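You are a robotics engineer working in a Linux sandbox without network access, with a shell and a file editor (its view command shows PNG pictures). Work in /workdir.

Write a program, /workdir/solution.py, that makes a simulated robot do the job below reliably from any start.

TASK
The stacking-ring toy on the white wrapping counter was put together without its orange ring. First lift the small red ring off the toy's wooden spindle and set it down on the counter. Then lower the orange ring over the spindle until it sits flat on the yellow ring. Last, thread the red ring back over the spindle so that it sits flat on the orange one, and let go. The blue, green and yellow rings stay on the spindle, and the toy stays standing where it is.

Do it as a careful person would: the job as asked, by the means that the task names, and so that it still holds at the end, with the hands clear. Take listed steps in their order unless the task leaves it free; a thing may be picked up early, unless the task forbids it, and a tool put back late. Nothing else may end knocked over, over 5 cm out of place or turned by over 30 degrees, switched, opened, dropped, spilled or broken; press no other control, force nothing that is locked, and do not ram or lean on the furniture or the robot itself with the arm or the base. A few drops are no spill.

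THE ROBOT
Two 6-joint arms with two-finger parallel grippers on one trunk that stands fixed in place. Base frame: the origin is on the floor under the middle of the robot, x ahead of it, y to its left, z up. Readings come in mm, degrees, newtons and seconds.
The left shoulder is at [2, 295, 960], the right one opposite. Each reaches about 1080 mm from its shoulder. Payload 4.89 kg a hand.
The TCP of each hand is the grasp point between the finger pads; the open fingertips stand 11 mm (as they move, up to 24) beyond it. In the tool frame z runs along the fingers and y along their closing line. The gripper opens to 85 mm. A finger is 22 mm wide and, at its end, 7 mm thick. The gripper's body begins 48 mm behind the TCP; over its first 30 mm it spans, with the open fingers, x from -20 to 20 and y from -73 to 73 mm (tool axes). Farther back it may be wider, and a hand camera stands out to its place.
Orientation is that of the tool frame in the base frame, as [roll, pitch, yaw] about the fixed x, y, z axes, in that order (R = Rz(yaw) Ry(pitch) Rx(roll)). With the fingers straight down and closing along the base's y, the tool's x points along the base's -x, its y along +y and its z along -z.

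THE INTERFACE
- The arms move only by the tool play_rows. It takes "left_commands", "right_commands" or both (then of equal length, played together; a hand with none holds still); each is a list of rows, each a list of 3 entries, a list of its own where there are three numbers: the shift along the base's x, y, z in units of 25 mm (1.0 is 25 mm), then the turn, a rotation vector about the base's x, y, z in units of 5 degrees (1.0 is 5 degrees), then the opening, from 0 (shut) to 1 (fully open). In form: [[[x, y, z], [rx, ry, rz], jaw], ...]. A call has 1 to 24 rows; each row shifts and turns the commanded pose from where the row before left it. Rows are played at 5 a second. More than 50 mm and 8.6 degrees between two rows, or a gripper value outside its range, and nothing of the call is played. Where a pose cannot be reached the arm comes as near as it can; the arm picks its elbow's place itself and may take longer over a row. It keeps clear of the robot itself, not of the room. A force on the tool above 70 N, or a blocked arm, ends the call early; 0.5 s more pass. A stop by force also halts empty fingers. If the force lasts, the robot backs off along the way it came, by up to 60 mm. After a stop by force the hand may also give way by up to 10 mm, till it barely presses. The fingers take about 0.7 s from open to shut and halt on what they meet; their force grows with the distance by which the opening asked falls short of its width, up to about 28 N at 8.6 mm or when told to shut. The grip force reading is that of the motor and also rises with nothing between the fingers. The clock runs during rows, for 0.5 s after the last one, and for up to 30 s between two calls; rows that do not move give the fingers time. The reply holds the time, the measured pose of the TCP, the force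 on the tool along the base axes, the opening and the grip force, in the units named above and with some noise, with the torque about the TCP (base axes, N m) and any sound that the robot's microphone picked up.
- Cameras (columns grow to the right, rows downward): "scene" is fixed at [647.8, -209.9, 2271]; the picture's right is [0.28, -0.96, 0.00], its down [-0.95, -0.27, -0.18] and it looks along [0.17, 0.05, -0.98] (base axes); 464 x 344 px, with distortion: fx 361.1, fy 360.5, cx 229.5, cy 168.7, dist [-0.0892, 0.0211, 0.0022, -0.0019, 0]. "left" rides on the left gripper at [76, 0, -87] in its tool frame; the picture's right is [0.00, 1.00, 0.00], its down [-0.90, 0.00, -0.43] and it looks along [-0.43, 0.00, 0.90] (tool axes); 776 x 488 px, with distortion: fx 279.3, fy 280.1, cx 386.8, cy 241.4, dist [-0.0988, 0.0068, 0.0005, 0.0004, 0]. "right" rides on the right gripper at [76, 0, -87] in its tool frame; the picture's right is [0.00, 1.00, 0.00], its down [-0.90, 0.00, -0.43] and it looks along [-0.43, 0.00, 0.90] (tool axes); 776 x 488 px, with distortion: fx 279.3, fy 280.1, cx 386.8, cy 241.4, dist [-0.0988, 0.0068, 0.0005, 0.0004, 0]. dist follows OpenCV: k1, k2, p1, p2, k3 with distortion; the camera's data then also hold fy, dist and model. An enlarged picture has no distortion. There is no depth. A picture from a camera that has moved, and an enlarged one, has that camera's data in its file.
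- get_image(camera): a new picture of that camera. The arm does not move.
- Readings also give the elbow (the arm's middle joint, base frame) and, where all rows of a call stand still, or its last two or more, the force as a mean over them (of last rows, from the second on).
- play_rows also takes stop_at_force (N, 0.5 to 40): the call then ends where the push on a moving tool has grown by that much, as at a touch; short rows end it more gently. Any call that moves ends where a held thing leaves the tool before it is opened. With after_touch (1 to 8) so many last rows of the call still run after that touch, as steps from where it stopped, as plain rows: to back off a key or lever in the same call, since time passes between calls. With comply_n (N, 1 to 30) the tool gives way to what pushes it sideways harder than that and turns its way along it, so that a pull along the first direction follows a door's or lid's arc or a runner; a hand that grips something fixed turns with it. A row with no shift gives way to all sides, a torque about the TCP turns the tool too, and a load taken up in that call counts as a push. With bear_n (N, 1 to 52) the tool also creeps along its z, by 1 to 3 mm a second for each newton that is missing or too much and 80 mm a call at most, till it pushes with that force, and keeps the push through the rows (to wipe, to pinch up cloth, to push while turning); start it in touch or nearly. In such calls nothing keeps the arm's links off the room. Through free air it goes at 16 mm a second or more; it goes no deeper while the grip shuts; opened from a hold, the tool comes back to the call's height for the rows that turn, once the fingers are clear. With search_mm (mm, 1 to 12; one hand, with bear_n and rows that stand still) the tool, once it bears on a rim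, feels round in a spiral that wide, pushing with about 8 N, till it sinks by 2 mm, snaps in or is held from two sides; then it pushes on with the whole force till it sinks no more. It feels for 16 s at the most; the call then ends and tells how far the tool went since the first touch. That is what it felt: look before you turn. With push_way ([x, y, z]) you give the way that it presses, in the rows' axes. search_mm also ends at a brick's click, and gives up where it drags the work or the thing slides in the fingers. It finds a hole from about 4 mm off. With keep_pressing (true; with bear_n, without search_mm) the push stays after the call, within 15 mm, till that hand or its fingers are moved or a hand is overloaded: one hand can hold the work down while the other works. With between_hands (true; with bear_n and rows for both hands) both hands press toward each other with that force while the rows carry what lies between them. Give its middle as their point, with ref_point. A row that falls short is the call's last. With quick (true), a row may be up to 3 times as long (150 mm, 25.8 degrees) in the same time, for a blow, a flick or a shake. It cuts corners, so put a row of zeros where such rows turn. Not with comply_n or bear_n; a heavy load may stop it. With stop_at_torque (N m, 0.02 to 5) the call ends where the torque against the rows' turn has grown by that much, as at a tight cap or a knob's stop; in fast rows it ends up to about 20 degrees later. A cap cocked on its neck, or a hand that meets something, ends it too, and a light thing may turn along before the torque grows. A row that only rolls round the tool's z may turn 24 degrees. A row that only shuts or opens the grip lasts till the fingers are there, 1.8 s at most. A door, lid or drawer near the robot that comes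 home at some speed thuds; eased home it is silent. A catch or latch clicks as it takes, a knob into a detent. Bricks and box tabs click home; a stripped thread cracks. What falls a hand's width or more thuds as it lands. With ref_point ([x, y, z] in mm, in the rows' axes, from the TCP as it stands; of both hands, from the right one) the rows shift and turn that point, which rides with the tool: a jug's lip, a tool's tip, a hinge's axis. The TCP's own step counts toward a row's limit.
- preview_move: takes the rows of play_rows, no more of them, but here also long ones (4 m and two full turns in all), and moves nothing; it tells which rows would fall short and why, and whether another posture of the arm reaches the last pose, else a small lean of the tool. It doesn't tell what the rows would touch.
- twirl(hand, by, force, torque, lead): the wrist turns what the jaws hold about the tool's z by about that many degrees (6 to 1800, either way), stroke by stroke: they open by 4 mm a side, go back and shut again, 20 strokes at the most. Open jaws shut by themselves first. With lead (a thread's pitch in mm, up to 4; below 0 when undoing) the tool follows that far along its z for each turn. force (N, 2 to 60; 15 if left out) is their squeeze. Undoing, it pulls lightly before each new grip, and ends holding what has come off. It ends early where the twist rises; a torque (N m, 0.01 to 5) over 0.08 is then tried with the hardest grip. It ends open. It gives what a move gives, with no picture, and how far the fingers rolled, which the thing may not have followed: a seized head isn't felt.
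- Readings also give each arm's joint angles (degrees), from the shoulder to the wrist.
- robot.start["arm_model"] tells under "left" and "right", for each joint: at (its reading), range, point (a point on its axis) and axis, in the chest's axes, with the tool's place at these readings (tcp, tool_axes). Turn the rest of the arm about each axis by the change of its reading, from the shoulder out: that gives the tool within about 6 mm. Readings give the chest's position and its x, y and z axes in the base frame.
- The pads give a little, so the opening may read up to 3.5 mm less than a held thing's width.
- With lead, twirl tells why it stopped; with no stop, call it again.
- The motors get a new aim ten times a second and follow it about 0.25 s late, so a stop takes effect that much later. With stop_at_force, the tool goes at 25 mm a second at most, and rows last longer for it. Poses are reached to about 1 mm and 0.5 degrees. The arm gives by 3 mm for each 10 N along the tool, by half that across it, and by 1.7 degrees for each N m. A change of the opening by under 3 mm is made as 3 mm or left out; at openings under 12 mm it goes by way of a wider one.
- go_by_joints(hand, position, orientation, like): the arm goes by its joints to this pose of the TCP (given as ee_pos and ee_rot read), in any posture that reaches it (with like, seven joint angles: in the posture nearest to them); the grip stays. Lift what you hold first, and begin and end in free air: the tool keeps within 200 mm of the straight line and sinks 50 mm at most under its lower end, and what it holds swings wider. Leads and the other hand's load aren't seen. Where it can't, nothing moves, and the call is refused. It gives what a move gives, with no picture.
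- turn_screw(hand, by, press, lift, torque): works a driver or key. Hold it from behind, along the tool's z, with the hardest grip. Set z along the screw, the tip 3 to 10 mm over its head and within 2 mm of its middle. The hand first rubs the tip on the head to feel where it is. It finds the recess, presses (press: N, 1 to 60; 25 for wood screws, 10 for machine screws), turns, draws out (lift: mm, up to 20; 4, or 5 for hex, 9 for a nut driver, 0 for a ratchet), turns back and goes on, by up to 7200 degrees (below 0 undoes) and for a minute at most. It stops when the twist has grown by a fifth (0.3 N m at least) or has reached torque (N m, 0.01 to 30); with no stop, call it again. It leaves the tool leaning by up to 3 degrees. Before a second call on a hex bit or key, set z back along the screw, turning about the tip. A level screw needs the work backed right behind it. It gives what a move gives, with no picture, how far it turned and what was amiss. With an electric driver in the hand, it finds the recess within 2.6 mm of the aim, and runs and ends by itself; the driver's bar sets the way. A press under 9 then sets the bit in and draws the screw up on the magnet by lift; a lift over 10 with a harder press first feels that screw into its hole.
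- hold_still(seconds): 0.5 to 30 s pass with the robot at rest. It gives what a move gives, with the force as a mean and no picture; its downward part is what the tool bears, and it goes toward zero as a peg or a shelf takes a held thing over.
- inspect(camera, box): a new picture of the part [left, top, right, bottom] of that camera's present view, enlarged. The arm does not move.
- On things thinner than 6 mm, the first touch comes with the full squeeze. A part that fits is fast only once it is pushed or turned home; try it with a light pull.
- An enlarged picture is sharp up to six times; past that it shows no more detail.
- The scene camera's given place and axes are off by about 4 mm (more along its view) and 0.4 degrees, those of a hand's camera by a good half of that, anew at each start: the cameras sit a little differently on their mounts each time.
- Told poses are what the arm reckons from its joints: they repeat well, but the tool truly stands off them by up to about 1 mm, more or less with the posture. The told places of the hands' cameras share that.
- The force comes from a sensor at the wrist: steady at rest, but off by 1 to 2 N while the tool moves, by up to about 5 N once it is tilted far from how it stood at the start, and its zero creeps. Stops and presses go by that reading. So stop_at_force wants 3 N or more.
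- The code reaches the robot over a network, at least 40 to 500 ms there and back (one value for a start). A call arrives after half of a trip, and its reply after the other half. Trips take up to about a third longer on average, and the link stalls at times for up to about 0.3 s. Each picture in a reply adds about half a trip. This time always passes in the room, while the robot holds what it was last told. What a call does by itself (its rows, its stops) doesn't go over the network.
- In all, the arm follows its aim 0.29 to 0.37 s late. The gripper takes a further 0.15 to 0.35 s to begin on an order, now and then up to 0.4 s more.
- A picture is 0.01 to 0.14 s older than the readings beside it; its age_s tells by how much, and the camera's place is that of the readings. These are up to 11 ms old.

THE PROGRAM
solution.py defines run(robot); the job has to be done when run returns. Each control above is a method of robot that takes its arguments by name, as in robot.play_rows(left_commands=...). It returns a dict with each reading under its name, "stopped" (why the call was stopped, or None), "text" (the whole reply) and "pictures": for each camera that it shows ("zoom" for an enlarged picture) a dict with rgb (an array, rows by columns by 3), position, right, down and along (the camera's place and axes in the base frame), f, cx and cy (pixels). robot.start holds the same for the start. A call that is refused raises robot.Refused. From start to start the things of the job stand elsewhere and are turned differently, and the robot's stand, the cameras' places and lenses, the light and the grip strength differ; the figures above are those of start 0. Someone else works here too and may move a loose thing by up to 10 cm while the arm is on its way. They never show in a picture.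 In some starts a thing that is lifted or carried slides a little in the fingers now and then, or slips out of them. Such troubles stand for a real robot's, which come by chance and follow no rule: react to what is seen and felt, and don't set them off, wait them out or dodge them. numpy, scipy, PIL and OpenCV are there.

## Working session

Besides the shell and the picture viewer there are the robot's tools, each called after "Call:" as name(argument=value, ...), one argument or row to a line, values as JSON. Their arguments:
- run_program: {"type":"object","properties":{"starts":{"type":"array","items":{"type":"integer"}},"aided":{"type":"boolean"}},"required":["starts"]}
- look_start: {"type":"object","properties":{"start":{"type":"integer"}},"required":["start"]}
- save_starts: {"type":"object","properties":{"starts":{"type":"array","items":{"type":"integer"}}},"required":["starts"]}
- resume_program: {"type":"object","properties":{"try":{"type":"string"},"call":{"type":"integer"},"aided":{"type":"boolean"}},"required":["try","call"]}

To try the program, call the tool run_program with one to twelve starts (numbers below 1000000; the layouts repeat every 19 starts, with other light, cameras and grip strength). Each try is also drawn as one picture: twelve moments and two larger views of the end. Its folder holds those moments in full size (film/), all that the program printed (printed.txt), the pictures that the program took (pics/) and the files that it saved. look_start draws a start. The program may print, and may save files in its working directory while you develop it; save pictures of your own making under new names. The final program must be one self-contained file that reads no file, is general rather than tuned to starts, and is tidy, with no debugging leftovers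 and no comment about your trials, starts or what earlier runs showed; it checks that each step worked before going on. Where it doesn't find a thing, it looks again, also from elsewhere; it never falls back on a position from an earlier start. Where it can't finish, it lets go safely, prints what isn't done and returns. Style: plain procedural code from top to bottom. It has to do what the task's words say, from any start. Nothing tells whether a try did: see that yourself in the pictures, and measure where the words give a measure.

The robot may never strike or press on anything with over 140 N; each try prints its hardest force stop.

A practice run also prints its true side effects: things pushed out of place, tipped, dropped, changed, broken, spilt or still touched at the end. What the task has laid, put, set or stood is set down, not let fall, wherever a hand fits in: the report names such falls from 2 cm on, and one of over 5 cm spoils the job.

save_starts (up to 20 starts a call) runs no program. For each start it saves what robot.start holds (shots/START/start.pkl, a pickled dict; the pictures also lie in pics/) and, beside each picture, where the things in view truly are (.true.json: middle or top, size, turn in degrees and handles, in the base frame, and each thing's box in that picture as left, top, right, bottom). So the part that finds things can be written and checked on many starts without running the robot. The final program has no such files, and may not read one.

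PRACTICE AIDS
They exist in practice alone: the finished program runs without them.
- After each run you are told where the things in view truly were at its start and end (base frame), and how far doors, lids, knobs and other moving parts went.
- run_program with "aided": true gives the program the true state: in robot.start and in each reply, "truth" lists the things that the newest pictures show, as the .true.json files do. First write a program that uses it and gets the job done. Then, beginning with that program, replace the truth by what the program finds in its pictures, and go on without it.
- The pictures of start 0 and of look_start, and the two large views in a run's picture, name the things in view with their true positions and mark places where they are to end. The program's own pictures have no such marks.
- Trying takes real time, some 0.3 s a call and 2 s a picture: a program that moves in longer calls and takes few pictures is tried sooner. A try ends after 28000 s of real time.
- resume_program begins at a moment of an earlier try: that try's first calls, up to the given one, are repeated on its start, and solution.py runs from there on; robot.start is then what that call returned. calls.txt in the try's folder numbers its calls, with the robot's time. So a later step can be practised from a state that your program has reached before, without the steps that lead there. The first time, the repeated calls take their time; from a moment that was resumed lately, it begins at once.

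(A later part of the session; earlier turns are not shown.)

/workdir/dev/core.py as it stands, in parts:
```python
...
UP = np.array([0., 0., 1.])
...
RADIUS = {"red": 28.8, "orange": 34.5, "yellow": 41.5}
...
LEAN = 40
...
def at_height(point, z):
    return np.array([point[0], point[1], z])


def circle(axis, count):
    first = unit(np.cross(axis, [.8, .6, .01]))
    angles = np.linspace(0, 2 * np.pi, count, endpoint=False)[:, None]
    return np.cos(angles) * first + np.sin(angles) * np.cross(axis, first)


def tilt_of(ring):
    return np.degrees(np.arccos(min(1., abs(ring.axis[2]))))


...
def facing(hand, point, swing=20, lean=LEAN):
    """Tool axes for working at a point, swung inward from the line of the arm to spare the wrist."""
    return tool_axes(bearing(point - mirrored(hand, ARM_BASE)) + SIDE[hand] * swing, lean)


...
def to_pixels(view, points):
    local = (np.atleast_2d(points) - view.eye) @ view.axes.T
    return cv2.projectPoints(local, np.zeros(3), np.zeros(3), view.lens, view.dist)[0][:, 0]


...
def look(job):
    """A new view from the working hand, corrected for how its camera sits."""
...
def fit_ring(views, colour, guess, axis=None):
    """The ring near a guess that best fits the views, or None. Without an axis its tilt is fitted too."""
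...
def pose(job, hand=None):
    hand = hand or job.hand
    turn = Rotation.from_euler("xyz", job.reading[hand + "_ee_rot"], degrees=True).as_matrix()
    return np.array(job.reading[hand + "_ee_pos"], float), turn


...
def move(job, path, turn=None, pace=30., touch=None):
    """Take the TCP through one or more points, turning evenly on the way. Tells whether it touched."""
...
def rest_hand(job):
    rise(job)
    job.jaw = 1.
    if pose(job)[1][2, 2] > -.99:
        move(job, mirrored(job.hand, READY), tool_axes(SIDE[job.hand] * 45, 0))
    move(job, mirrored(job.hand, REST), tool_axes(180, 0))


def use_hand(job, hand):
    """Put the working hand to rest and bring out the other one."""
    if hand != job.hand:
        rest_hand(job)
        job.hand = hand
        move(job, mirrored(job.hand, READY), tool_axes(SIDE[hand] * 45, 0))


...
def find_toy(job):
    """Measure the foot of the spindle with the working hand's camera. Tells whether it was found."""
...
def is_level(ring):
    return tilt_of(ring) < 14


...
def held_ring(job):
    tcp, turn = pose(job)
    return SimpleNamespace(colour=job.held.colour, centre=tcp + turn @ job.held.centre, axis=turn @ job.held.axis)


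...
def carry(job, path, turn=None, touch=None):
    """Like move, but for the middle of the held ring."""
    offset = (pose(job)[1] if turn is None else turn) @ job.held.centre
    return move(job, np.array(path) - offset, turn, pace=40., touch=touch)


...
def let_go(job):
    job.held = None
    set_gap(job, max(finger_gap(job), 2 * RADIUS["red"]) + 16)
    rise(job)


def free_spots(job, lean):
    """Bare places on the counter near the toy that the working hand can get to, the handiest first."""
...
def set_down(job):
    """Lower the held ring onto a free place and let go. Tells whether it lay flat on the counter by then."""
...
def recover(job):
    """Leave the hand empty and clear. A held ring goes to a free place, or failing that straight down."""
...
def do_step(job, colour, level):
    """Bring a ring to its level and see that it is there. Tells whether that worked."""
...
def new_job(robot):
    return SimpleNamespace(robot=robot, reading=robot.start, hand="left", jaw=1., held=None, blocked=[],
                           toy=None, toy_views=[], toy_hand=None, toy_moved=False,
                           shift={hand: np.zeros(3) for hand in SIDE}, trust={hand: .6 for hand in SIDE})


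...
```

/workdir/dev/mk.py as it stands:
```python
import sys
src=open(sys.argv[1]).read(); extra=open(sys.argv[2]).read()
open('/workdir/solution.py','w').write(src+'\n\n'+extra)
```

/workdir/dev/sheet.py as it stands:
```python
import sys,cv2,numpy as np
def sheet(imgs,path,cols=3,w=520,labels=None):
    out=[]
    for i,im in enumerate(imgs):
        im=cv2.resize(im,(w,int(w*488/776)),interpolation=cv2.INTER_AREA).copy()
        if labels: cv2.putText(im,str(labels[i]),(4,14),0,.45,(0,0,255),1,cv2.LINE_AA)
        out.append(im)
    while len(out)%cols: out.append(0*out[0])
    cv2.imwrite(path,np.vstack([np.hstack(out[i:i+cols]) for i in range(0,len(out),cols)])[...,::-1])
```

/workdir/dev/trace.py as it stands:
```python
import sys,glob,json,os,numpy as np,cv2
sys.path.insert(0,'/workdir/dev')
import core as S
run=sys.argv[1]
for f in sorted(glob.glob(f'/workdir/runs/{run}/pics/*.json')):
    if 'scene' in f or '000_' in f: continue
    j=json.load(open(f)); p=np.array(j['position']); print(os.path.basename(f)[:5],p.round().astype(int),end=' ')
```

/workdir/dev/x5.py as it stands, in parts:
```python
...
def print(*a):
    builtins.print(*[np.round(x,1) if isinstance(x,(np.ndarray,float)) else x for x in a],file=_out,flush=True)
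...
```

View /workdir/runs/016_start36/film.png

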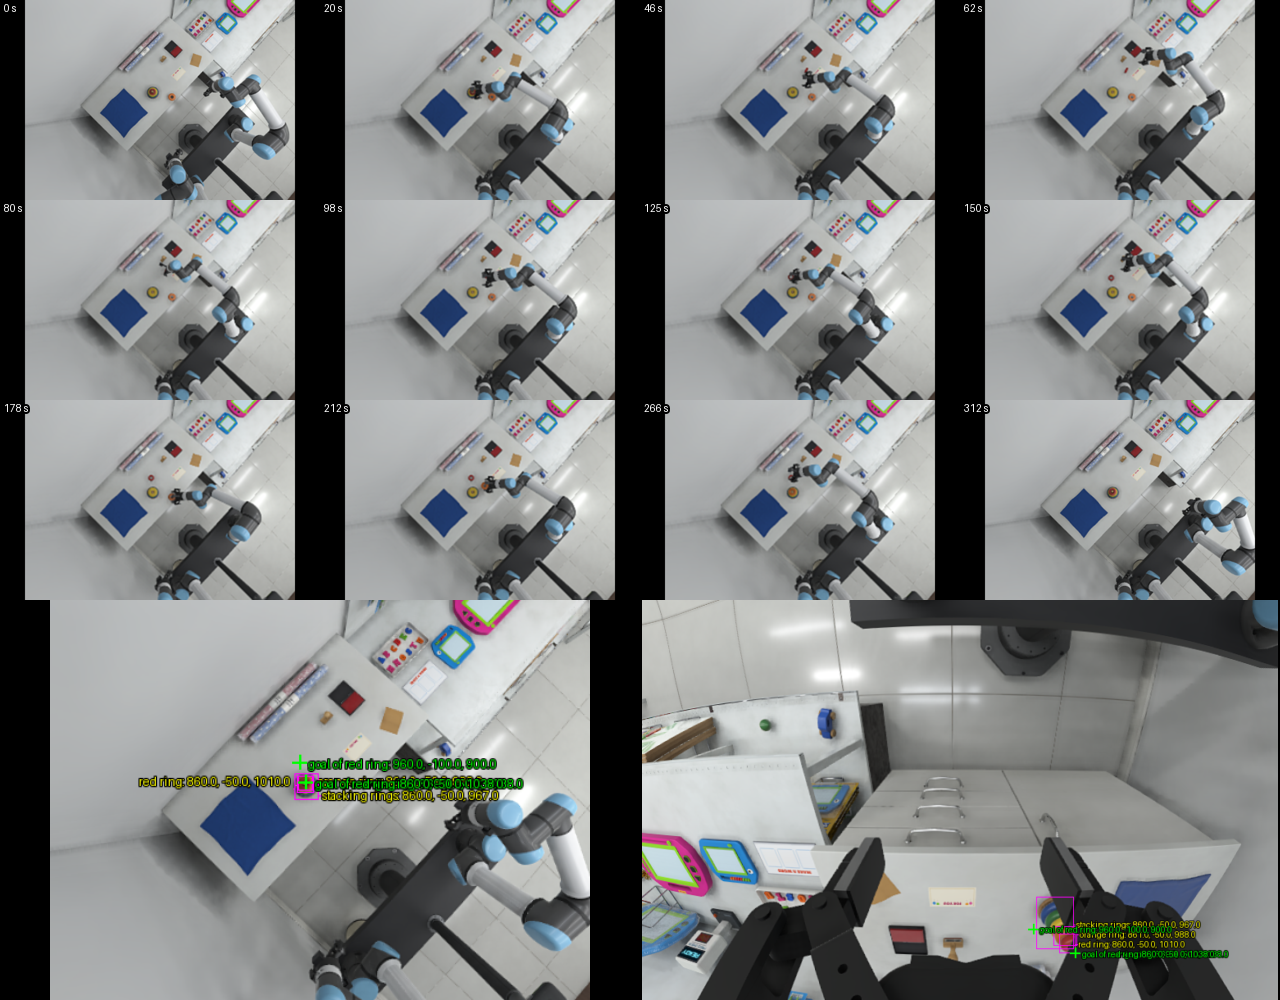

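```bash
cd /workdir && sed -n 14,40p runs/016_start36/calls.txt | tr '\n' ';'; echo; ls runs/016_start36/pics | grep png | head -24 | tr '\n' ' '; cat dev/pics.py
```

```text
14 24.2 s play_rows;15 24.6 s get_image;16 27.5 s play_rows;17 27.9 s get_image;18 30.6 s play_rows;19 32.1 s play_rows;20 32.5 s get_image;21 33.2 s preview_move;22 36.9 s play_rows;23 37.2 s get_image;24 40.0 s play_rows;25 40.4 s get_image;26 43.2 s play_rows;27 46.0 s play_rows;28 48.1 s play_rows;29 48.5 s preview_move;30 51.2 s play_rows;31 51.6 s get_image;32 52.2 s preview_move;33 54.9 s play_rows;34 55.3 s get_image;35 56.4 s preview_move;36 58.5 s play_rows;37 58.9 s get_image;38 59.5 s preview_move;39 62.1 s play_rows;40 62.5 s get_image;
000_left.png 000_right.png 000_scene.png 005_right.png 009_right.png 012_right.png 016_right.png 018_right.png 021_right.png 024_right.png 028_right.png 031_right.png 039_right.png 042_right.png 046_right.png 050_right.png 058_right.png 061_right.png 063_right.png 067_right.png 076_right.png 079_right.png 083_right.png 087_right.png import sys,glob,cv2,os
from sheet import sheet
run=sys.argv[1]; a,b=int(sys.argv[2]),int(sys.argv[3])
fs=[f for f in sorted(glob.glob(f'/workdir/runs/{run}/pics/*.png')) if a<=int(os.path.basename(f).split('_')[0])<=b and 'scene' not in f]
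sheet([cv2.imread(f)[...,::-1] for f in fs],'/workdir/m1.png',cols=int(sys.argv[4]) if len(sys.argv)>4 else 3,w=int(sys.argv[5]) if len(sys.argv)>5 else 480,labels=[os.path.basename(f) for f in fs])
```

```bash
cd /workdir/dev && python pics.py 016_start36 28 67 3 420
```

```text
(no output)
```

View /workdir/m1.png

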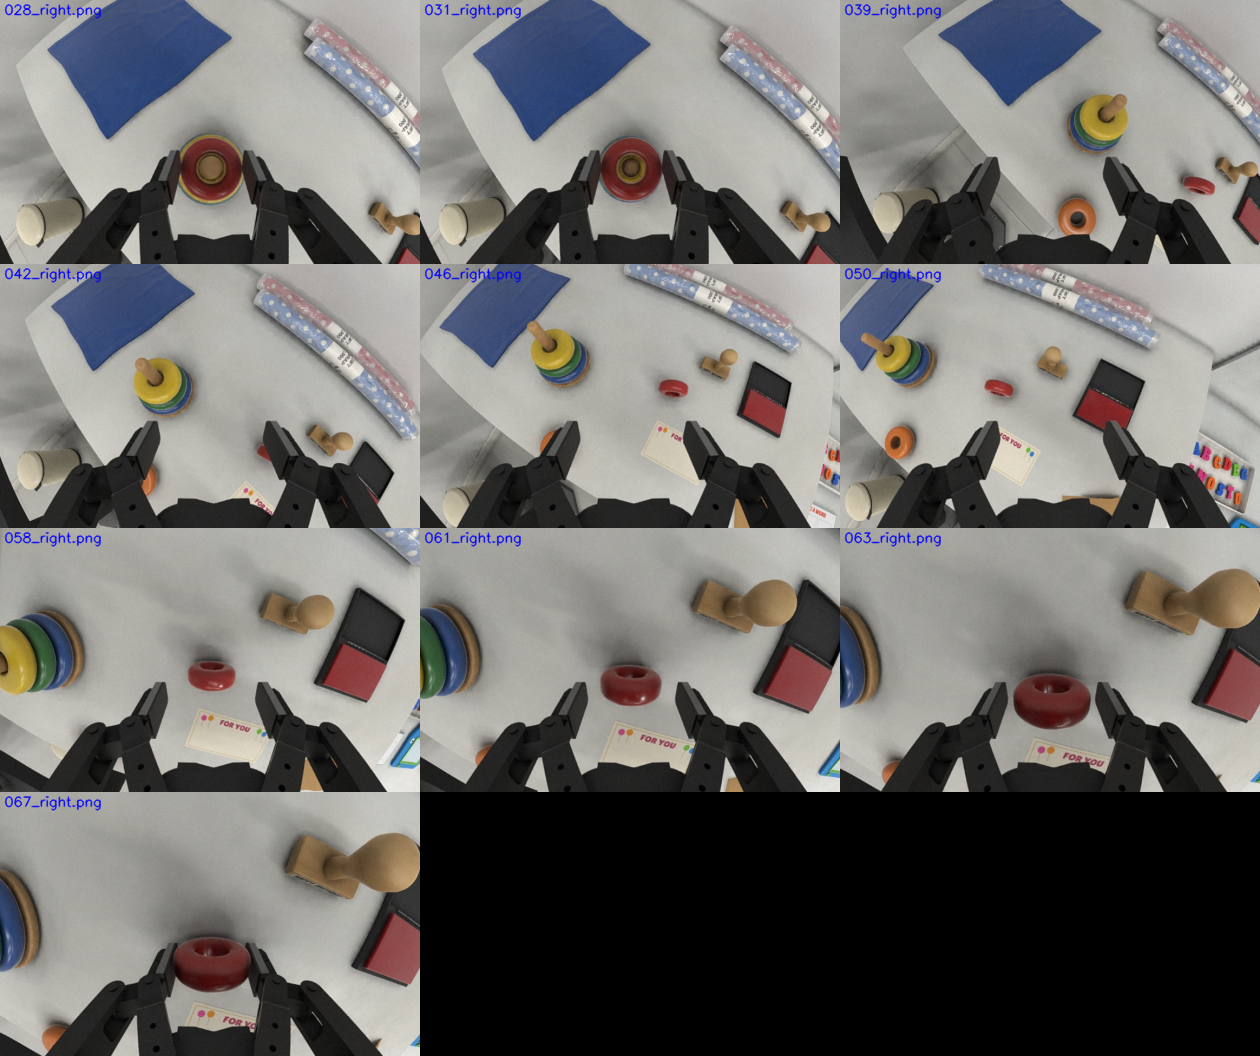

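Call:
run_program(
  starts=[43,44,45,46,47,48,49,50,51,52,53,54],
)

```text
start 43: the program ran to its end; ended at 165 s after 116 calls; force stops 0; side effects: none; picture: runs/017_start43/film.png
truly, at the start (base frame, mm): red ring middle [810.0, -50.0, 988.0], turned -90.0 degrees; wrapping counter top [910.0, -100.0, 900.0], turned -90.0 degrees; orange ring middle [694.0, -61.0, 911.0], turned 174.0 degrees; stacking rings middle [810.0, -50.0, 967.0], turned -90.0 degrees
truly, at the end (base frame, mm): red ring middle [810.0, -50.0, 1010.0], turned -90.0 degrees; wrapping counter top [910.0, -100.0, 900.0], turned -90.0 degrees; orange ring middle [810.0, -50.0, 988.0], turned 171.0 degrees; stacking rings middle [810.0, -50.0, 967.0], turned -90.0 degrees
truly, parts that move: top wrapping unit drawer slides from 0 (shut) to 475 (open) mm: 0 at the start, 0 to 0 on the way, 0 at the end; ink pad lid turns from 0 (shut) to 180 (open) degrees: 179.3 at the start, 179.3 to 179.3 on the way, 179.3 at the end; second wrapping unit drawer slides from 0 (shut) to 475 (open) mm: 0 at the start, 0 to 0 on the way, 0 at the end
Done: the orange ring sits on the yellow one and the red ring on top.

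start 44: the program ran to its end; ended at 184 s after 134 calls; force stops 0; side effects: none; picture: runs/017_start44/film.png
truly, at the start (base frame, mm): red ring middle [910.0, -50.0, 988.0], turned -90.0 degrees; wrapping counter top [1010.0, -100.0, 900.0], turned -90.0 degrees; orange ring middle [758.0, 109.0, 911.0], turned -133.0 degrees; stacking rings middle [910.0, -50.0, 967.0], turned -90.0 degrees
truly, at the end (base frame, mm): red ring middle [910.0, -50.0, 1010.0], turned -91.0 degrees; wrapping counter top [1010.0, -100.0, 900.0], turned -90.0 degrees; orange ring middle [910.0, -49.0, 988.0], turned -137.0 degrees; stacking rings middle [910.0, -50.0, 967.0], turned -90.0 degrees
truly, parts that move: top wrapping unit drawer slides from 0 (shut) to 475 (open) mm: 0 at the start, 0 to 0 on the way, 0 at the end; ink pad lid turns from 0 (shut) to 180 (open) degrees: 179.3 at the start, 179.3 to 179.3 on the way, 179.3 at the end; second wrapping unit drawer slides from 0 (shut) to 475 (open) mm: 0 at the start, 0 to 0 on the way, 0 at the end
Done: the orange ring sits on the yellow one and the red ring on top.

start 45: the program ran to its end; ended at 221 s after 168 calls; force stops 0; side effects: none; picture: runs/017_start45/film.png
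truly, at the start (base frame, mm): red ring middle [810.0, 0.0, 988.0], turned -90.0 degrees; wrapping counter top [910.0, -50.0, 900.0], turned -90.0 degrees; orange ring middle [678.0, -96.0, 911.0], turned -22.0 degrees; stacking rings middle [810.0, 0.0, 967.0], turned -90.0 degrees; gift card middle [760.0, -300.0, 900.0], turned -90.0 degrees; yellow ring middle [810.0, 0.0, 967.0], turned -90.0 degrees
truly, at the end (base frame, mm): red ring middle [810.0, 0.0, 1010.0], turned -98.0 degrees; wrapping counter top [910.0, -50.0, 900.0], turned -90.0 degrees; orange ring middle [811.0, 0.0, 988.0], turned -17.0 degrees; stacking rings middle [810.0, 0.0, 967.0], turned -90.0 degrees
truly, parts that move: top wrapping unit drawer slides from 0 (shut) to 475 (open) mm: 0 at the start, 0 to 0 on the way, 0 at the end; ink pad lid turns from 0 (shut) to 180 (open) degrees: 179.3 at the start, 179.3 to 179.3 on the way, 179.3 at the end; second wrapping unit drawer slides from 0 (shut) to 475 (open) mm: 0 at the start, 0 to 0 on the way, 0 at the end
Setback: the orange ring slipped out of the fingers
Setback: the red ring slipped out of the fingers
Done: the orange ring sits on the yellow one and the red ring on top.

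start 46: the program ran to its end; ended at 198 s after 169 calls; force stops 0; side effects: none; picture: runs/017_start46/film.png
truly, at the start (base frame, mm): red ring middle [860.0, 0.0, 988.0], turned -90.0 degrees; wrapping counter top [960.0, -50.0, 900.0], turned -90.0 degrees; orange ring middle [714.0, 28.0, 911.0], turned 57.0 degrees; stacking rings middle [860.0, 0.0, 967.0], turned -90.0 degrees
truly, at the end (base frame, mm): red ring middle [860.0, 0.0, 1010.0], turned -92.0 degrees; wrapping counter top [960.0, -50.0, 900.0], turned -90.0 degrees; orange ring middle [860.0, 0.0, 988.0], turned 48.0 degrees; stacking rings middle [860.0, 0.0, 967.0], turned -90.0 degrees
truly, parts that move: top wrapping unit drawer slides from 0 (shut) to 475 (open) mm: 0 at the start, 0 to 0 on the way, 0 at the end; ink pad lid turns from 0 (shut) to 180 (open) degrees: 179.3 at the start, 179.3 to 179.3 on the way, 179.3 at the end; second wrapping unit drawer slides from 0 (shut) to 475 (open) mm: 0 at the start, 0 to 0 on the way, 0 at the end
Setback: the red ring slipped out of the fingers
Setback: the red ring slipped out of the fingers
Done: the orange ring sits on the yellow one and the red ring on top.

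start 47: the program ran to its end; ended at 179 s after 134 calls; force stops 0; side effects: none; picture: runs/017_start47/film.png
truly, at the start (base frame, mm): red ring middle [860.0, -100.0, 988.0], turned -90.0 degrees; wrapping counter top [960.0, -150.0, 900.0], turned -90.0 degrees; orange ring middle [699.0, 46.0, 911.0], turned -49.0 degrees; stacking rings middle [860.0, -100.0, 967.0], turned -90.0 degrees; yellow ring middle [860.0, -100.0, 967.0], turned -90.0 degrees; gift card middle [810.0, -400.0, 900.0], turned -90.0 degrees
truly, at the end (base frame, mm): red ring middle [861.0, -100.0, 1010.0], turned -90.0 degrees; wrapping counter top [960.0, -150.0, 900.0], turned -90.0 degrees; orange ring middle [861.0, -100.0, 988.0], turned -53.0 degrees; stacking rings middle [860.0, -100.0, 967.0], turned -90.0 degrees
truly, parts that move: top wrapping unit drawer slides from 0 (shut) to 475 (open) mm: 0 at the start, 0 to 0 on the way, 0 at the end; ink pad lid turns from 0 (shut) to 180 (open) degrees: 179.3 at the start, 179.3 to 179.3 on the way, 179.3 at the end; second wrapping unit drawer slides from 0 (shut) to 475 (open) mm: 0 at the start, 0 to 0 on the way, 0 at the end
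Done: the orange ring sits on the yellow one and the red ring on top.

start 48: the program ran to its end; ended at 157 s after 116 calls; force stops 0; side effects: none; picture: runs/017_start48/film.png
truly, at the start (base frame, mm): red ring middle [810.0, -50.0, 988.0], turned -90.0 degrees; wrapping counter top [910.0, -100.0, 900.0], turned -90.0 degrees; orange ring middle [742.0, -170.0, 911.0], turned 5.0 degrees; stacking rings middle [810.0, -50.0, 967.0], turned -90.0 degrees; gift card middle [760.0, -350.0, 900.0], turned -90.0 degrees
truly, at the end (base frame, mm): red ring middle [810.0, -50.0, 1010.0], turned -91.0 degrees; wrapping counter top [910.0, -100.0, 900.0], turned -90.0 degrees; orange ring middle [811.0, -50.0, 988.0], turned 11.0 degrees; stacking rings middle [810.0, -50.0, 967.0], turned -90.0 degrees
truly, parts that move: top wrapping unit drawer slides from 0 (shut) to 475 (open) mm: 0 at the start, 0 to 0 on the way, 0 at the end; ink pad lid turns from 0 (shut) to 180 (open) degrees: 179.3 at the start, 179.3 to 179.3 on the way, 179.3 at the end; second wrapping unit drawer slides from 0 (shut) to 475 (open) mm: 0 at the start, 0 to 0 on the way, 0 at the end
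Done: the orange ring sits on the yellow one and the red ring on top.

start 49: the program ran to its end; ended at 270 s after 209 calls; force stops 0; side effects: ring toy red tipped; picture: runs/017_start49/film.png
truly, at the start (base frame, mm): red ring middle [860.0, -50.0, 988.0], turned -90.0 degrees; wrapping counter top [960.0, -100.0, 900.0], turned -90.0 degrees; orange ring middle [738.0, -31.0, 911.0], turned -179.0 degrees; stacking rings middle [860.0, -50.0, 967.0], turned -90.0 degrees
truly, at the end (base frame, mm): red ring middle [860.0, -50.0, 1010.0], turned 107.0 degrees; wrapping counter top [960.0, -100.0, 900.0], turned -90.0 degrees; orange ring middle [860.0, -50.0, 988.0], turned -171.0 degrees; stacking rings middle [860.0, -50.0, 967.0], turned -90.0 degrees
truly, parts that move: top wrapping unit drawer slides from 0 (shut) to 475 (open) mm: 0 at the start, 0 to 0 on the way, 0 at the end; ink pad lid turns from 0 (shut) to 180 (open) degrees: 179.3 at the start, 179.3 to 179.3 on the way, 179.3 at the end; second wrapping unit drawer slides from 0 (shut) to 475 (open) mm: 0 at the start, 0 to 0 on the way, 0 at the end
Setback: the orange ring slipped out of the fingers
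Setback: the red ring slipped out of the fingers
Setback: the red ring sits badly in the fingers
Setback: the red ring sits badly in the fingers
Done: the orange ring sits on the yellow one and the red ring on top.

start 50: the program ran to its end; ended at 158 s after 116 calls; force stops 0; side effects: none; picture: runs/017_start50/film.png
truly, at the start (base frame, mm): red ring middle [860.0, 0.0, 988.0], turned -90.0 degrees; wrapping counter top [960.0, -50.0, 900.0], turned -90.0 degrees; orange ring middle [723.0, 58.0, 911.0], turned 143.0 degrees; stacking rings middle [860.0, 0.0, 967.0], turned -90.0 degrees; gift card middle [810.0, -300.0, 900.0], turned -90.0 degrees
truly, at the end (base frame, mm): red ring middle [861.0, -1.0, 1010.0], turned -96.0 degrees; wrapping counter top [960.0, -50.0, 900.0], turned -90.0 degrees; orange ring middle [861.0, 0.0, 988.0], turned 135.0 degrees; stacking rings middle [860.0, 0.0, 967.0], turned -90.0 degrees
truly, parts that move: top wrapping unit drawer slides from 0 (shut) to 475 (open) mm: 0 at the start, 0 to 0 on the way, 0 at the end; ink pad lid turns from 0 (shut) to 180 (open) degrees: 179.3 at the start, 179.3 to 179.3 on the way, 179.3 at the end; second wrapping unit drawer slides from 0 (shut) to 475 (open) mm: 0 at the start, 0 to 0 on the way, 0 at the end
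Done: the orange ring sits on the yellow one and the red ring on top.

start 51: the program ran to its end; ended at 225 s after 136 calls; force stops 0; side effects: none; picture: runs/017_start51/film.png
truly, at the start (base frame, mm): red ring middle [810.0, -50.0, 988.0], turned -90.0 degrees; wrapping counter top [910.0, -100.0, 900.0], turned -90.0 degrees; orange ring middle [657.0, -139.0, 911.0], turned 35.0 degrees; stacking rings middle [810.0, -50.0, 967.0], turned -90.0 degrees; gift card middle [760.0, -350.0, 900.0], turned -90.0 degrees
truly, at the end (base frame, mm): red ring middle [810.0, -50.0, 1010.0], turned -97.0 degrees; wrapping counter top [910.0, -100.0, 900.0], turned -90.0 degrees; orange ring middle [811.0, -50.0, 988.0], turned 37.0 degrees; stacking rings middle [810.0, -50.0, 967.0], turned -90.0 degrees
truly, parts that move: top wrapping unit drawer slides from 0 (shut) to 475 (open) mm: 0 at the start, 0 to 0 on the way, 0 at the end; ink pad lid turns from 0 (shut) to 180 (open) degrees: 179.3 at the start, 179.3 to 179.3 on the way, 179.3 at the end; second wrapping unit drawer slides from 0 (shut) to 475 (open) mm: 0 at the start, 0 to 0 on the way, 0 at the end
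Setback: the red ring slipped out of the fingers
Done: the orange ring sits on the yellow one and the red ring on top.

start 52: the program ran to its end; ended at 154 s after 116 calls; force stops 0; side effects: none; picture: runs/017_start52/film.png
truly, at the start (base frame, mm): red ring middle [860.0, 0.0, 988.0], turned -90.0 degrees; wrapping counter top [960.0, -50.0, 900.0], turned -90.0 degrees; orange ring middle [746.0, 69.0, 911.0], turned 74.0 degrees; stacking rings middle [860.0, 0.0, 967.0], turned -90.0 degrees
truly, at the end (base frame, mm): red ring middle [859.0, 0.0, 1010.0], turned -95.0 degrees; wrapping counter top [960.0, -50.0, 900.0], turned -90.0 degrees; orange ring middle [860.0, 0.0, 988.0], turned 66.0 degrees; stacking rings middle [860.0, 0.0, 967.0], turned -90.0 degrees
truly, parts that move: top wrapping unit drawer slides from 0 (shut) to 475 (open) mm: 0 at the start, 0 to 0 on the way, 0 at the end; ink pad lid turns from 0 (shut) to 180 (open) degrees: 179.3 at the start, 179.3 to 179.3 on the way, 179.3 at the end; second wrapping unit drawer slides from 0 (shut) to 475 (open) mm: 0 at the start, 0 to 0 on the way, 0 at the end
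Done: the orange ring sits on the yellow one and the red ring on top.

start 53: the program ran to its end; ended at 142 s after 116 calls; force stops 0; side effects: none; picture: runs/017_start53/film.png
truly, at the start (base frame, mm): red ring middle [810.0, 0.0, 988.0], turned -90.0 degrees; wrapping counter top [910.0, -50.0, 900.0], turned -90.0 degrees; orange ring middle [641.0, -22.0, 911.0], turned -172.0 degrees; stacking rings middle [810.0, 0.0, 967.0], turned -90.0 degrees
truly, at the end (base frame, mm): red ring middle [811.0, -1.0, 1010.0], turned -92.0 degrees; wrapping counter top [910.0, -50.0, 900.0], turned -90.0 degrees; orange ring middle [811.0, -1.0, 988.0], turned -177.0 degrees; stacking rings middle [810.0, 0.0, 967.0], turned -90.0 degrees
truly, parts that move: top wrapping unit drawer slides from 0 (shut) to 475 (open) mm: 0 at the start, 0 to 0 on the way, 0 at the end; ink pad lid turns from 0 (shut) to 180 (open) degrees: 179.3 at the start, 179.3 to 179.3 on the way, 179.3 at the end; second wrapping unit drawer slides from 0 (shut) to 475 (open) mm: 0 at the start, 0 to 0 on the way, 0 at the end
Done: the orange ring sits on the yellow one and the red ring on top.

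start 54: the program ran to its end; ended at 181 s after 134 calls; force stops 0; side effects: none; picture: runs/017_start54/film.png
truly, at the start (base frame, mm): red ring middle [910.0, 0.0, 988.0], turned -90.0 degrees; wrapping counter top [1010.0, -50.0, 900.0], turned -90.0 degrees; orange ring middle [748.0, 257.0, 911.0], turned -121.0 degrees; stacking rings middle [910.0, 0.0, 967.0], turned -90.0 degrees
truly, at the end (base frame, mm): red ring middle [910.0, 0.0, 1010.0], turned -91.0 degrees; wrapping counter top [1010.0, -50.0, 900.0], turned -90.0 degrees; orange ring middle [910.0, 0.0, 988.0], turned -134.0 degrees; stacking rings middle [910.0, 0.0, 967.0], turned -90.0 degrees
truly, parts that move: top wrapping unit drawer slides from 0 (shut) to 475 (open) mm: 0 at the start, 0 to 0 on the way, 0 at the end; ink pad lid turns from 0 (shut) to 180 (open) degrees: 179.3 at the start, 179.3 to 179.3 on the way, 179.3 at the end; second wrapping unit drawer slides from 0 (shut) to 475 (open) mm: 0 at the start, 0 to 0 on the way, 0 at the end
Done: the orange ring sits on the yellow one and the red ring on top.
```

```bash
cd /workdir/dev && python trace.py 017_start49 | tail -34 | cut -c1-110; ls ../runs/017_start49/pics | grep png | tail -34 | tr '\n' ' '
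```

```text
005_r [ 701 -140 1295] 008_r [ 732  -47 1208] 012_r [ 861 -178 1209] 016_r [ 858  -51 1178] 018_r [ 858  -51 1
111_right.png 115_right.png 120_right.png 124_right.png 127_right.png 131_right.png 134_right.png 137_right.png 142_right.png 144_right.png 146_right.png 150_right.png 158_right.png 161_right.png 164_right.png 168_right.png 176_right.png 178_right.png 181_right.png 184_right.png 189_right.png 195_right.png 202_right.png 206_right.png 209_right.png 212_right.png 217_right.png 219_right.png 221_right.png 224_right.png 228_right.png 231_right.png 236_right.png 240_right.png 
```

```bash
cd /workdir/dev && python pics.py 017_start49 146 202 4 380; sed -n 120,178p ../runs/017_start49/calls.txt | awk '{printf "%s %s %s; ", $1,$2,substr($4,1,4)}'
```

```text
120 152.9 play; 121 153.1 get_; 122 155.8 play; 123 156.0 get_; 124 158.1 play; 125 159.3 play; 126 159.5 get_; 127 162.4 play; 128 164.0 play; 129 166.0 play; 130 167.2 play; 131 167.4 prev; 132 169.8 play; 133 169.9 get_; 134 170.2 prev; 135 172.6 play; 136 172.8 get_; 137 173.4 prev; 138 175.2 play; 139 175.3 get_; 140 175.6 prev; 141 178.0 play; 142 178.2 get_; 143 178.8 prev; 144 179.0 prev; 145 179.2 prev; 146 179.3 prev; 147 179.5 prev; 148 183.3 play; 149 185.3 play; 150 185.4 get_; 151 187.3 play; 152 187.4 get_; 153 189.9 play; 154 190.1 get_; 155 192.2 play; 156 193.4 play; 157 193.6 get_; 158 193.9 prev; 159 198.5 play; 160 202.5 play; 161 202.7 get_; 162 203.8 play; 163 204.0 prev; 164 206.4 play; 165 210.3 play; 166 210.4 get_; 167 211.6 play; 168 212.8 play; 169 215.1 play; 170 217.9 play; 171 218.0 prev; 172 220.8 play; 173 221.2 get_; 174 221.5 prev; 175 223.9 play; 176 224.1 get_; 177 224.6 prev; 178 226.0 play; 
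```

View /workdir/m1.png

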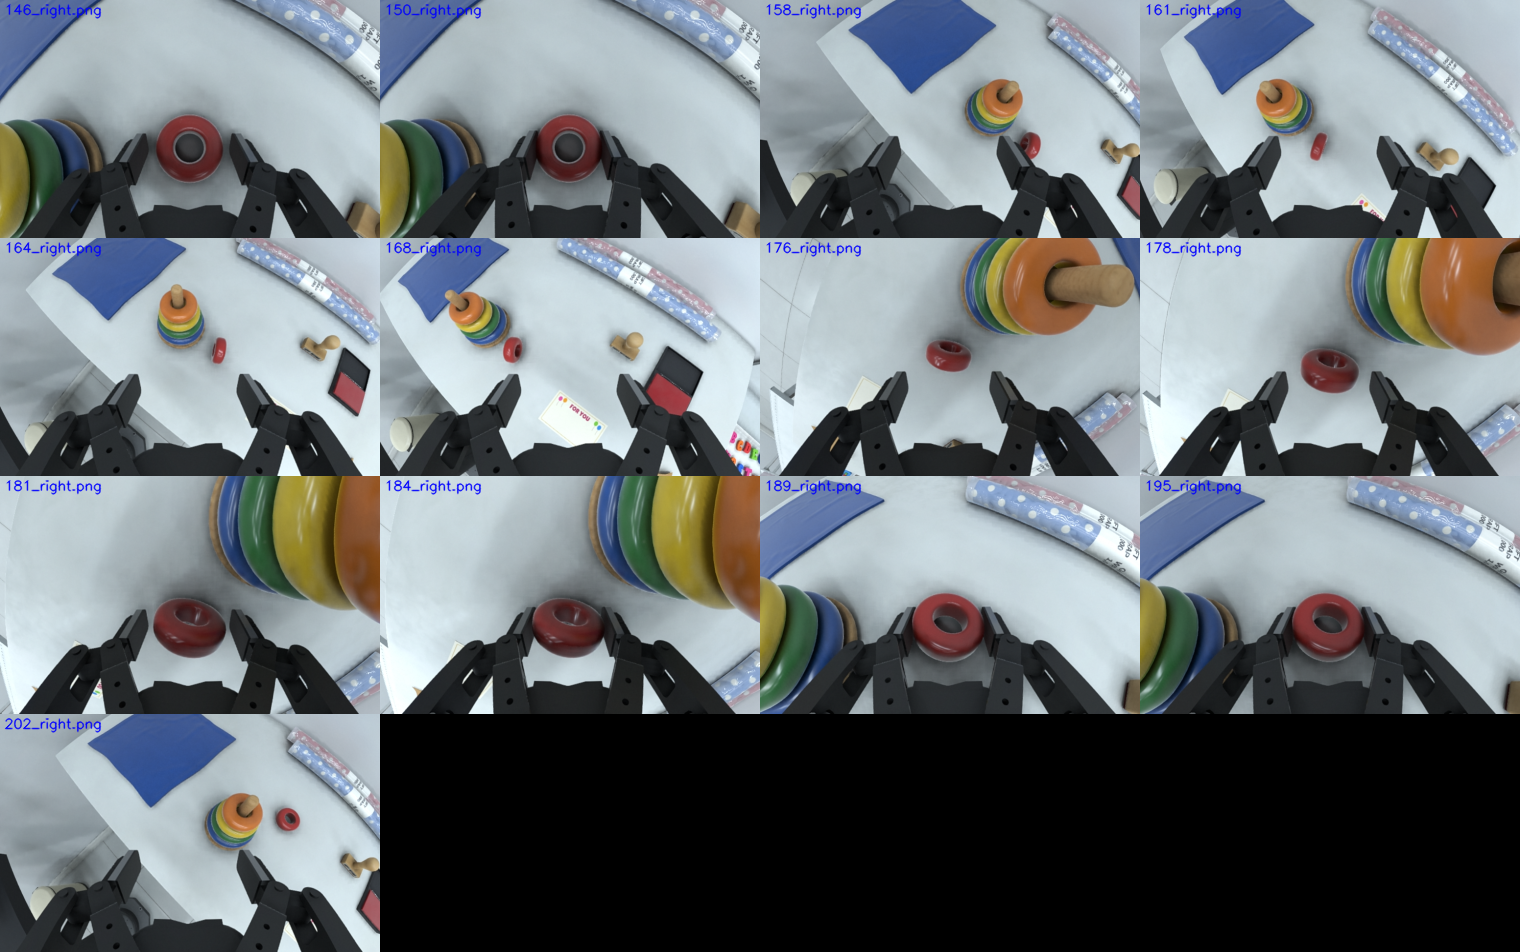

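```bash
cd /workdir && python - <<'E'
import cv2,numpy as np
ims=[]
for n in (146,150,221,224):
    im=cv2.imread(f'runs/017_start49/pics/{n}_right.png')[215:385,300:470]
    im=cv2.resize(im,None,fx=3.4,fy=3.4,interpolation=cv2.INTER_CUBIC); ims.append(np.clip(im*1.3,0,255).astype(np.uint8))
cv2.imwrite('m1.png',np.vstack([np.hstack(ims[:2]),np.hstack(ims[2:])]))
E
```

```text
(no output)
```

View /workdir/m1.png

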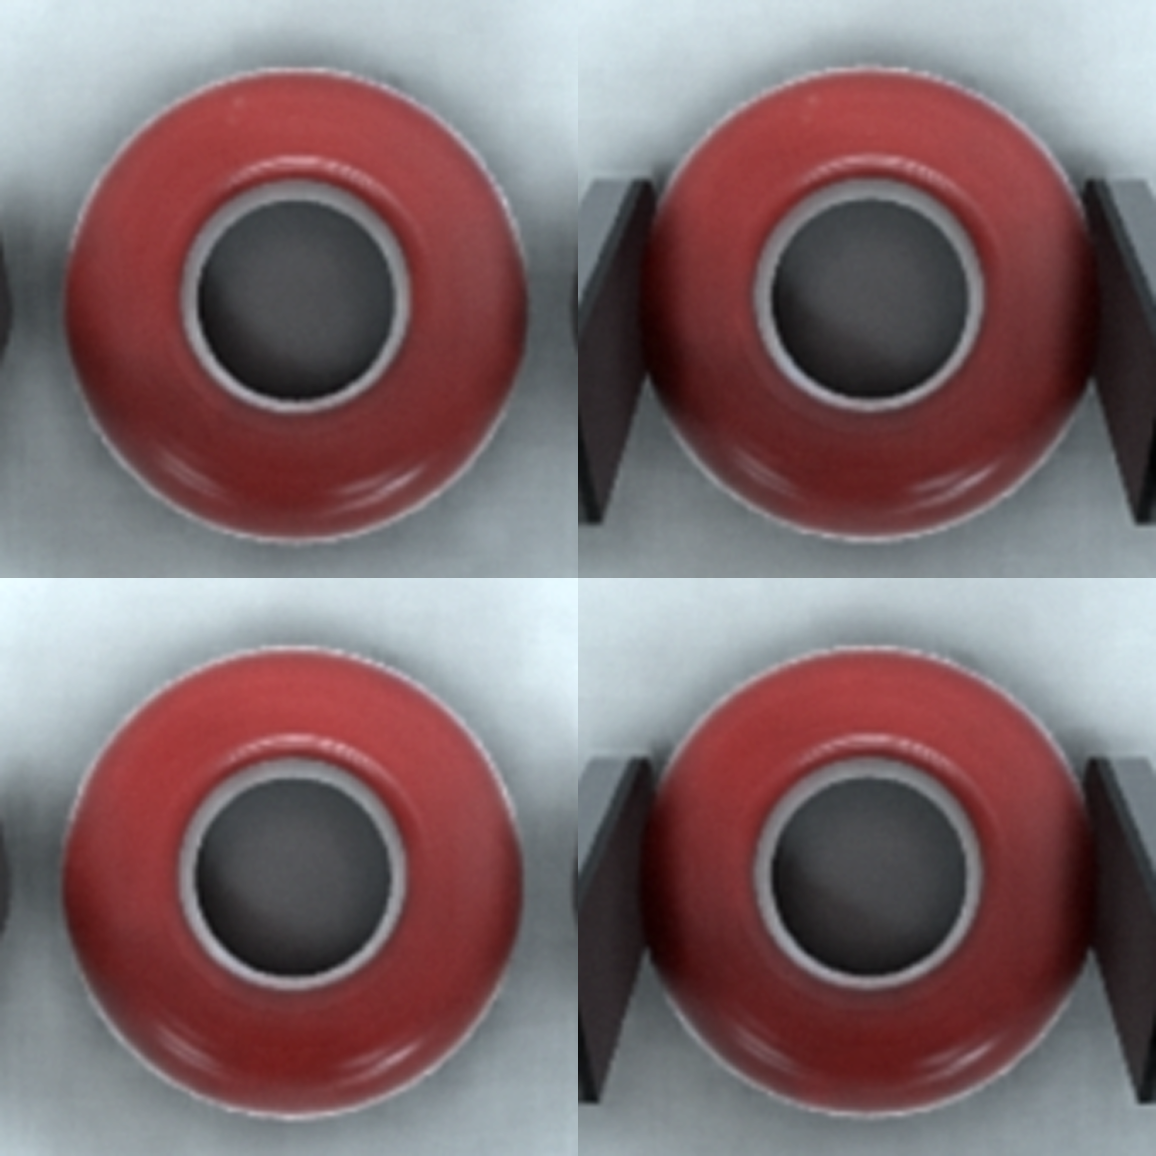

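```bash
cd /workdir && sed -n 178,196p runs/017_start49/calls.txt | awk '{printf "%s %s %s; ", $1,$2,substr($4,1,4)}'; cat > solution.py <<'E'
import cv2, numpy as np
def run(robot):
    r = robot.inspect(camera="right", box=[305, 222, 470, 382])
    p = r["pictures"]["zoom"]; print(p["rgb"].shape, p["f"])
    cv2.imwrite("z.png", p["rgb"][..., ::-1])
E
```

```text
178 226.0 play; 179 226.1 get_; 180 226.4 prev; 181 228.8 play; 182 228.9 get_; 183 229.7 prev; 184 231.7 play; 185 233.9 play; 186 234.1 get_; 187 235.6 play; 188 235.8 get_; 189 238.3 play; 190 238.4 get_; 191 240.6 play; 192 241.8 play; 193 241.9 get_; 194 244.9 play; 195 246.5 play; 196 246.7 get_; 
```

Call:
resume_program(
  try="017_start49",
  call=123,
)

```text
start 49: the program ran to its end; ended at 156 s after 1 calls; force stops 0; side effects: none; picture: runs/018_start49/film.png
truly, at the start (base frame, mm): red ring middle [860.0, -50.0, 988.0], turned -90.0 degrees; wrapping counter top [960.0, -100.0, 900.0], turned -90.0 degrees; orange ring middle [738.0, -31.0, 911.0], turned -179.0 degrees; stacking rings middle [860.0, -50.0, 967.0], turned -90.0 degrees
truly, at the end (base frame, mm): red ring middle [968.0, -141.0, 911.0], turned -98.0 degrees; wrapping counter top [960.0, -100.0, 900.0], turned -90.0 degrees; orange ring middle [860.0, -50.0, 988.0], turned -171.0 degrees; stacking rings middle [860.0, -50.0, 967.0], turned -90.0 degrees; blue ring middle [860.0, -50.0, 924.0], turned -90.0 degrees; green ring middle [860.0, -50.0, 945.0], turned -90.0 degrees; yellow ring middle [860.0, -50.0, 967.0], turned -90.0 degrees; birthday stamp middle [1010.0, -350.0, 939.0], turned -90.0 degrees; gift card middle [810.0, -350.0, 900.0], turned -90.0 degrees; sealed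 roll of gift wrap middle [1185.0, -280.0, 920.0], turned -90.0 degrees; sealed roll of gift wrap middle [1235.0, -250.0, 920.0], turned -90.0 degrees; top wrapping unit drawer middle [907.0, -400.0, 779.0], slid to 0.0 (shut 0.0, open 475.0); ink pad middle [974.0, -490.0, 906.0], turned -90.0 degrees; ink pad lid middle [1046.0, -490.0, 902.0], turned to 179.3 degrees (shut 0.0, open 180.0); second wrapping unit drawer middle [907.0, -400.0, 635.0], slid to 0.0 (shut 0.0, open 475.0); microfibre cloth middle [931.0, 269.0, 903.0], its own corners [[766.0, 438.0, 903.0], [763.0, 115.0, 904.0], [1086.0, 106.0, 903.0], [1088.0, 429.0, 905.0]], 100% lying open
truly, parts that move: top wrapping unit drawer slides from 0 (shut) to 475 (open) mm: 0 at the start, 0 to 0 on the way, 0 at the end; ink pad lid turns from 0 (shut) to 180 (open) degrees: 179.3 at the start, 179.3 to 179.3 on the way, 179.3 at the end; second wrapping unit drawer slides from 0 (shut) to 475 (open) mm: 0 at the start, 0 to 0 on the way, 0 at the end
(487, 776, 3) 826.3
```

Call:
resume_program(
  try="017_start49",
  call=190,
)

```text
start 49: the program ran to its end; ended at 238 s after 1 calls; force stops 0; side effects: red ring was let fall 4 cm into its place; picture: runs/019_start49/film.png
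truly, at the start (base frame, mm): red ring middle [860.0, -50.0, 988.0], turned -90.0 degrees; wrapping counter top [960.0, -100.0, 900.0], turned -90.0 degrees; orange ring middle [738.0, -31.0, 911.0], turned -179.0 degrees; stacking rings middle [860.0, -50.0, 967.0], turned -90.0 degrees
truly, at the end (base frame, mm): red ring middle [951.0, -128.0, 911.0], turned -98.0 degrees; wrapping counter top [960.0, -100.0, 900.0], turned -90.0 degrees; orange ring middle [860.0, -50.0, 988.0], turned -171.0 degrees; stacking rings middle [860.0, -50.0, 967.0], turned -90.0 degrees; birthday stamp middle [1010.0, -350.0, 939.0], turned -90.0 degrees; blue ring middle [860.0, -50.0, 924.0], turned -90.0 degrees; green ring middle [860.0, -50.0, 945.0], turned -90.0 degrees; yellow ring middle [860.0, -50.0, 967.0], turned -90.0 degrees; sealed roll of gift wrap middle [1185.0, -280.0, 920.0], turned -90.0 degrees; sealed roll of gift wrap middle [1235.0, -250.0, 920.0], turned -90.0 degrees; gift card middle [810.0, -350.0, 900.0], turned -90.0 degrees; top wrapping unit drawer middle [907.0, -400.0, 779.0], slid to 0.0 (shut 0.0, open 475.0); ink pad middle [974.0, -490.0, 906.0], turned -90.0 degrees; ink pad lid middle [1046.0, -490.0, 902.0], turned to 179.3 degrees (shut 0.0, open 180.0); second wrapping unit drawer middle [907.0, -400.0, 635.0], slid to 0.0 (shut 0.0, open 475.0); scrap of brown paper middle [780.0, -561.0, 905.0], its own corners [[714.0, -527.0, 901.0], [765.0, -633.0, 900.0], [846.0, -594.0, 900.0], [795.0, -488.0, 901.0]], 100% lying open
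truly, parts that move: top wrapping unit drawer slides from 0 (shut) to 475 (open) mm: 0 at the start, 0 to 0 on the way, 0 at the end; ink pad lid turns from 0 (shut) to 180 (open) degrees: 179.3 at the start, 179.3 to 179.3 on the way, 179.3 at the end; second wrapping unit drawer slides from 0 (shut) to 475 (open) mm: 0 at the start, 0 to 0 on the way, 0 at the end
(487, 776, 3) 826.3
```

```bash
cd /workdir && cp dev/core_v11.py solution.py && python - <<'E'
import cv2,numpy as np
ims=[cv2.imread(f'runs/{r}_start49/z.png')[:,140:640] for r in ('018','019')]
def hp(im):
    g=im.astype(np.float32); d=cv2.GaussianBlur(g,(0,0),1.2)-cv2.GaussianBlur(g,(0,0),8)
    return np.clip(128+12*d,0,255).astype(np.uint8)
cv2.imwrite('m1.png',np.vstack([np.hstack(ims),np.hstack([hp(i) for i in ims])]))
E
```

```text
(no output)
```

View /workdir/m1.png

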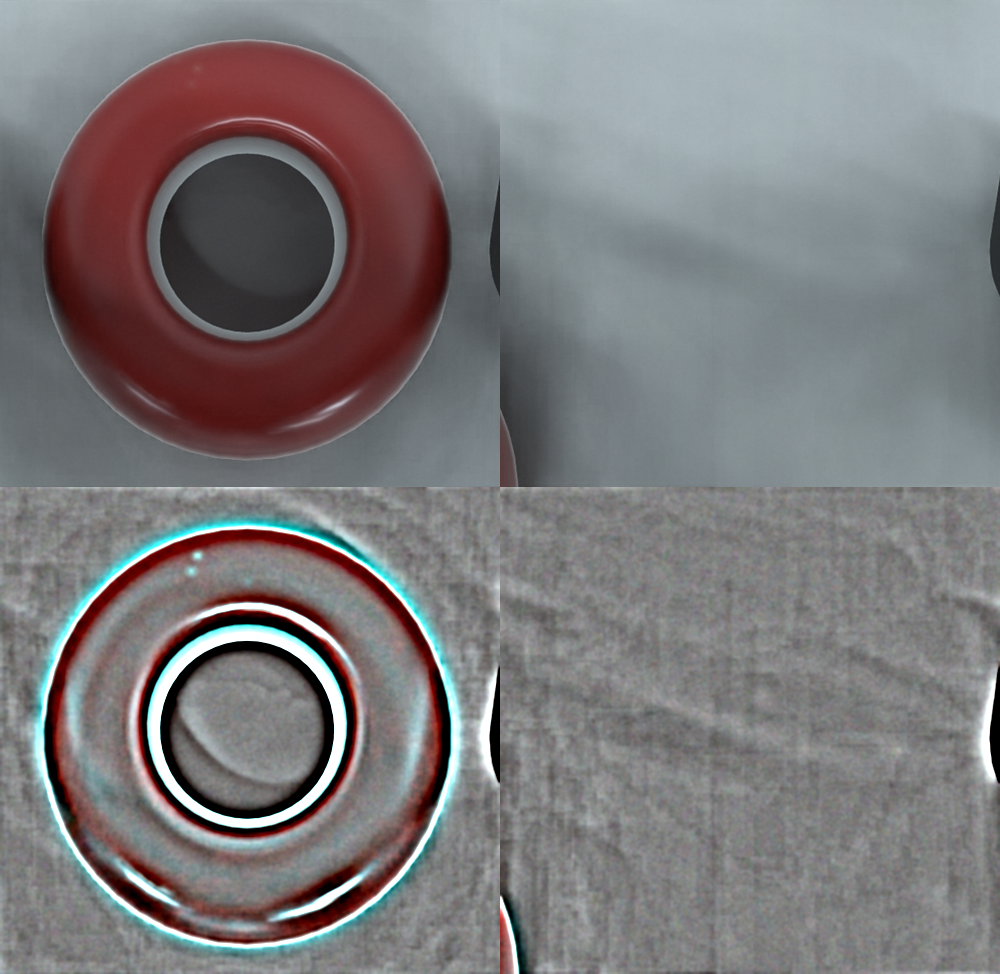

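```bash
cd /workdir && cat > dev/x6.py <<'E'
import builtins, traceback, pickle
_out=None
def print(*a):
    builtins.print(*[np.round(x,1) if isinstance(x,(np.ndarray,float)) else x for x in a],file=_out,flush=True)
np.set_printoptions(suppress=True)
_T={}
def _tr(job,c):
    for t in job.reading.get('truth',[]): _T[t['name']]=t
    return _T.get(c+' ring')
_set_gap,_take,_find=set_gap,take,find_ring
DATA=[]
def find_ring(job,colour):
    ring,others=_find(job,colour); t=_tr(job,colour)
    if ring: print(job.reading['clock'],job.hand,'see',colour,(ring.centre-job.toy).round(),round(tilt_of(ring)),t and t.get('tilt'))
    return ring,others
def take(job,ring,turn):
    job.now=ring if is_level(ring) else None; _take(job,ring,turn)
def set_gap(job,gap):
    if gap==0 and job.now is not None:
        ring=job.now; job.now=None
        v=look(job); r=fit_ring([v],ring.colour,ring.centre,UP)
        px=to_pixels(v,r.centre+(RADIUS[r.colour]+3)*circle(UP,24))
        rep=job.robot.inspect(camera=job.hand,box=[int(x) for x in (*px.min(0),*px.max(0))])
        pic=dict(rep['pictures']['zoom']); pic['position']=np.array(pic['position'])+pose(job)[1]@job.shift[job.hand]
        DATA.append(dict(pic=pic,colour=r.colour,centre=r.centre,truth=_tr(job,r.colour),turn=pose(job)[1]))
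        pickle.dump(DATA,open('data.pkl','wb'))
    _set_gap(job,gap)
def grab(job,colour,swing=20,lean=LEAN):
    find_toy(job); ring,_=find_ring(job,colour); take(job,ring,facing(job.hand,ring.centre,swing,lean))
def stand(job):
    for spot,turn in free_spots(job,35):
        tcp,t0=pose(job)
        carry(job,at_height(held_ring(job).centre,job.toy[2]+70))
        carry(job,at_height(spot,job.toy[2]+70),turn)
        half=turn@Rotation.from_euler('z',90*ROLL,degrees=True).as_matrix()
        carry(job,at_height(spot,job.toy[2]+100),half)
        carry(job,at_height(spot,job.toy[2]+60),turn@np.diag([-1.,-1,1]))
        print('joints',job.reading[job.hand+'_joint angles'],'tilt',tilt_of(held_ring(job)))
        print('touch',carry(job,at_height(spot,job.toy[2]+15),touch=4),held_ring(job).centre[2]-job.toy[2])
        let_go(job)
        move(job,pose(job)[0],half)
        return
ROLL=1
def run(robot):
    global _out; _out=open('out.txt','w')
    print([j['range'] for j in robot.start['arm_model']['right']['joints']] if 'joints' in robot.start['arm_model']['right'] else robot.start['arm_model']['right'])
    job = new_job(robot); job.now=None
    try:
        use_hand(job,'right')
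        for colour in ('red','orange'):
            do_step(job,colour,0)
            for k in range(2):
                try:
                    grab(job,colour,60); set_down(job)
                    grab(job,colour,20); set_down(job)
                    if k==0:
                        grab(job,colour,20,55); stand(job)
                        do_step(job,colour,0)
                except Setback as e: print('SB',e); recover(job); do_step(job,colour,0)
            if colour=='red': do_step(job,'red',1)
        rest_hand(job)
    except Exception: print(traceback.format_exc())
E
python dev/mk.py dev/core.py dev/x6.py
```

```text
(no output)
```

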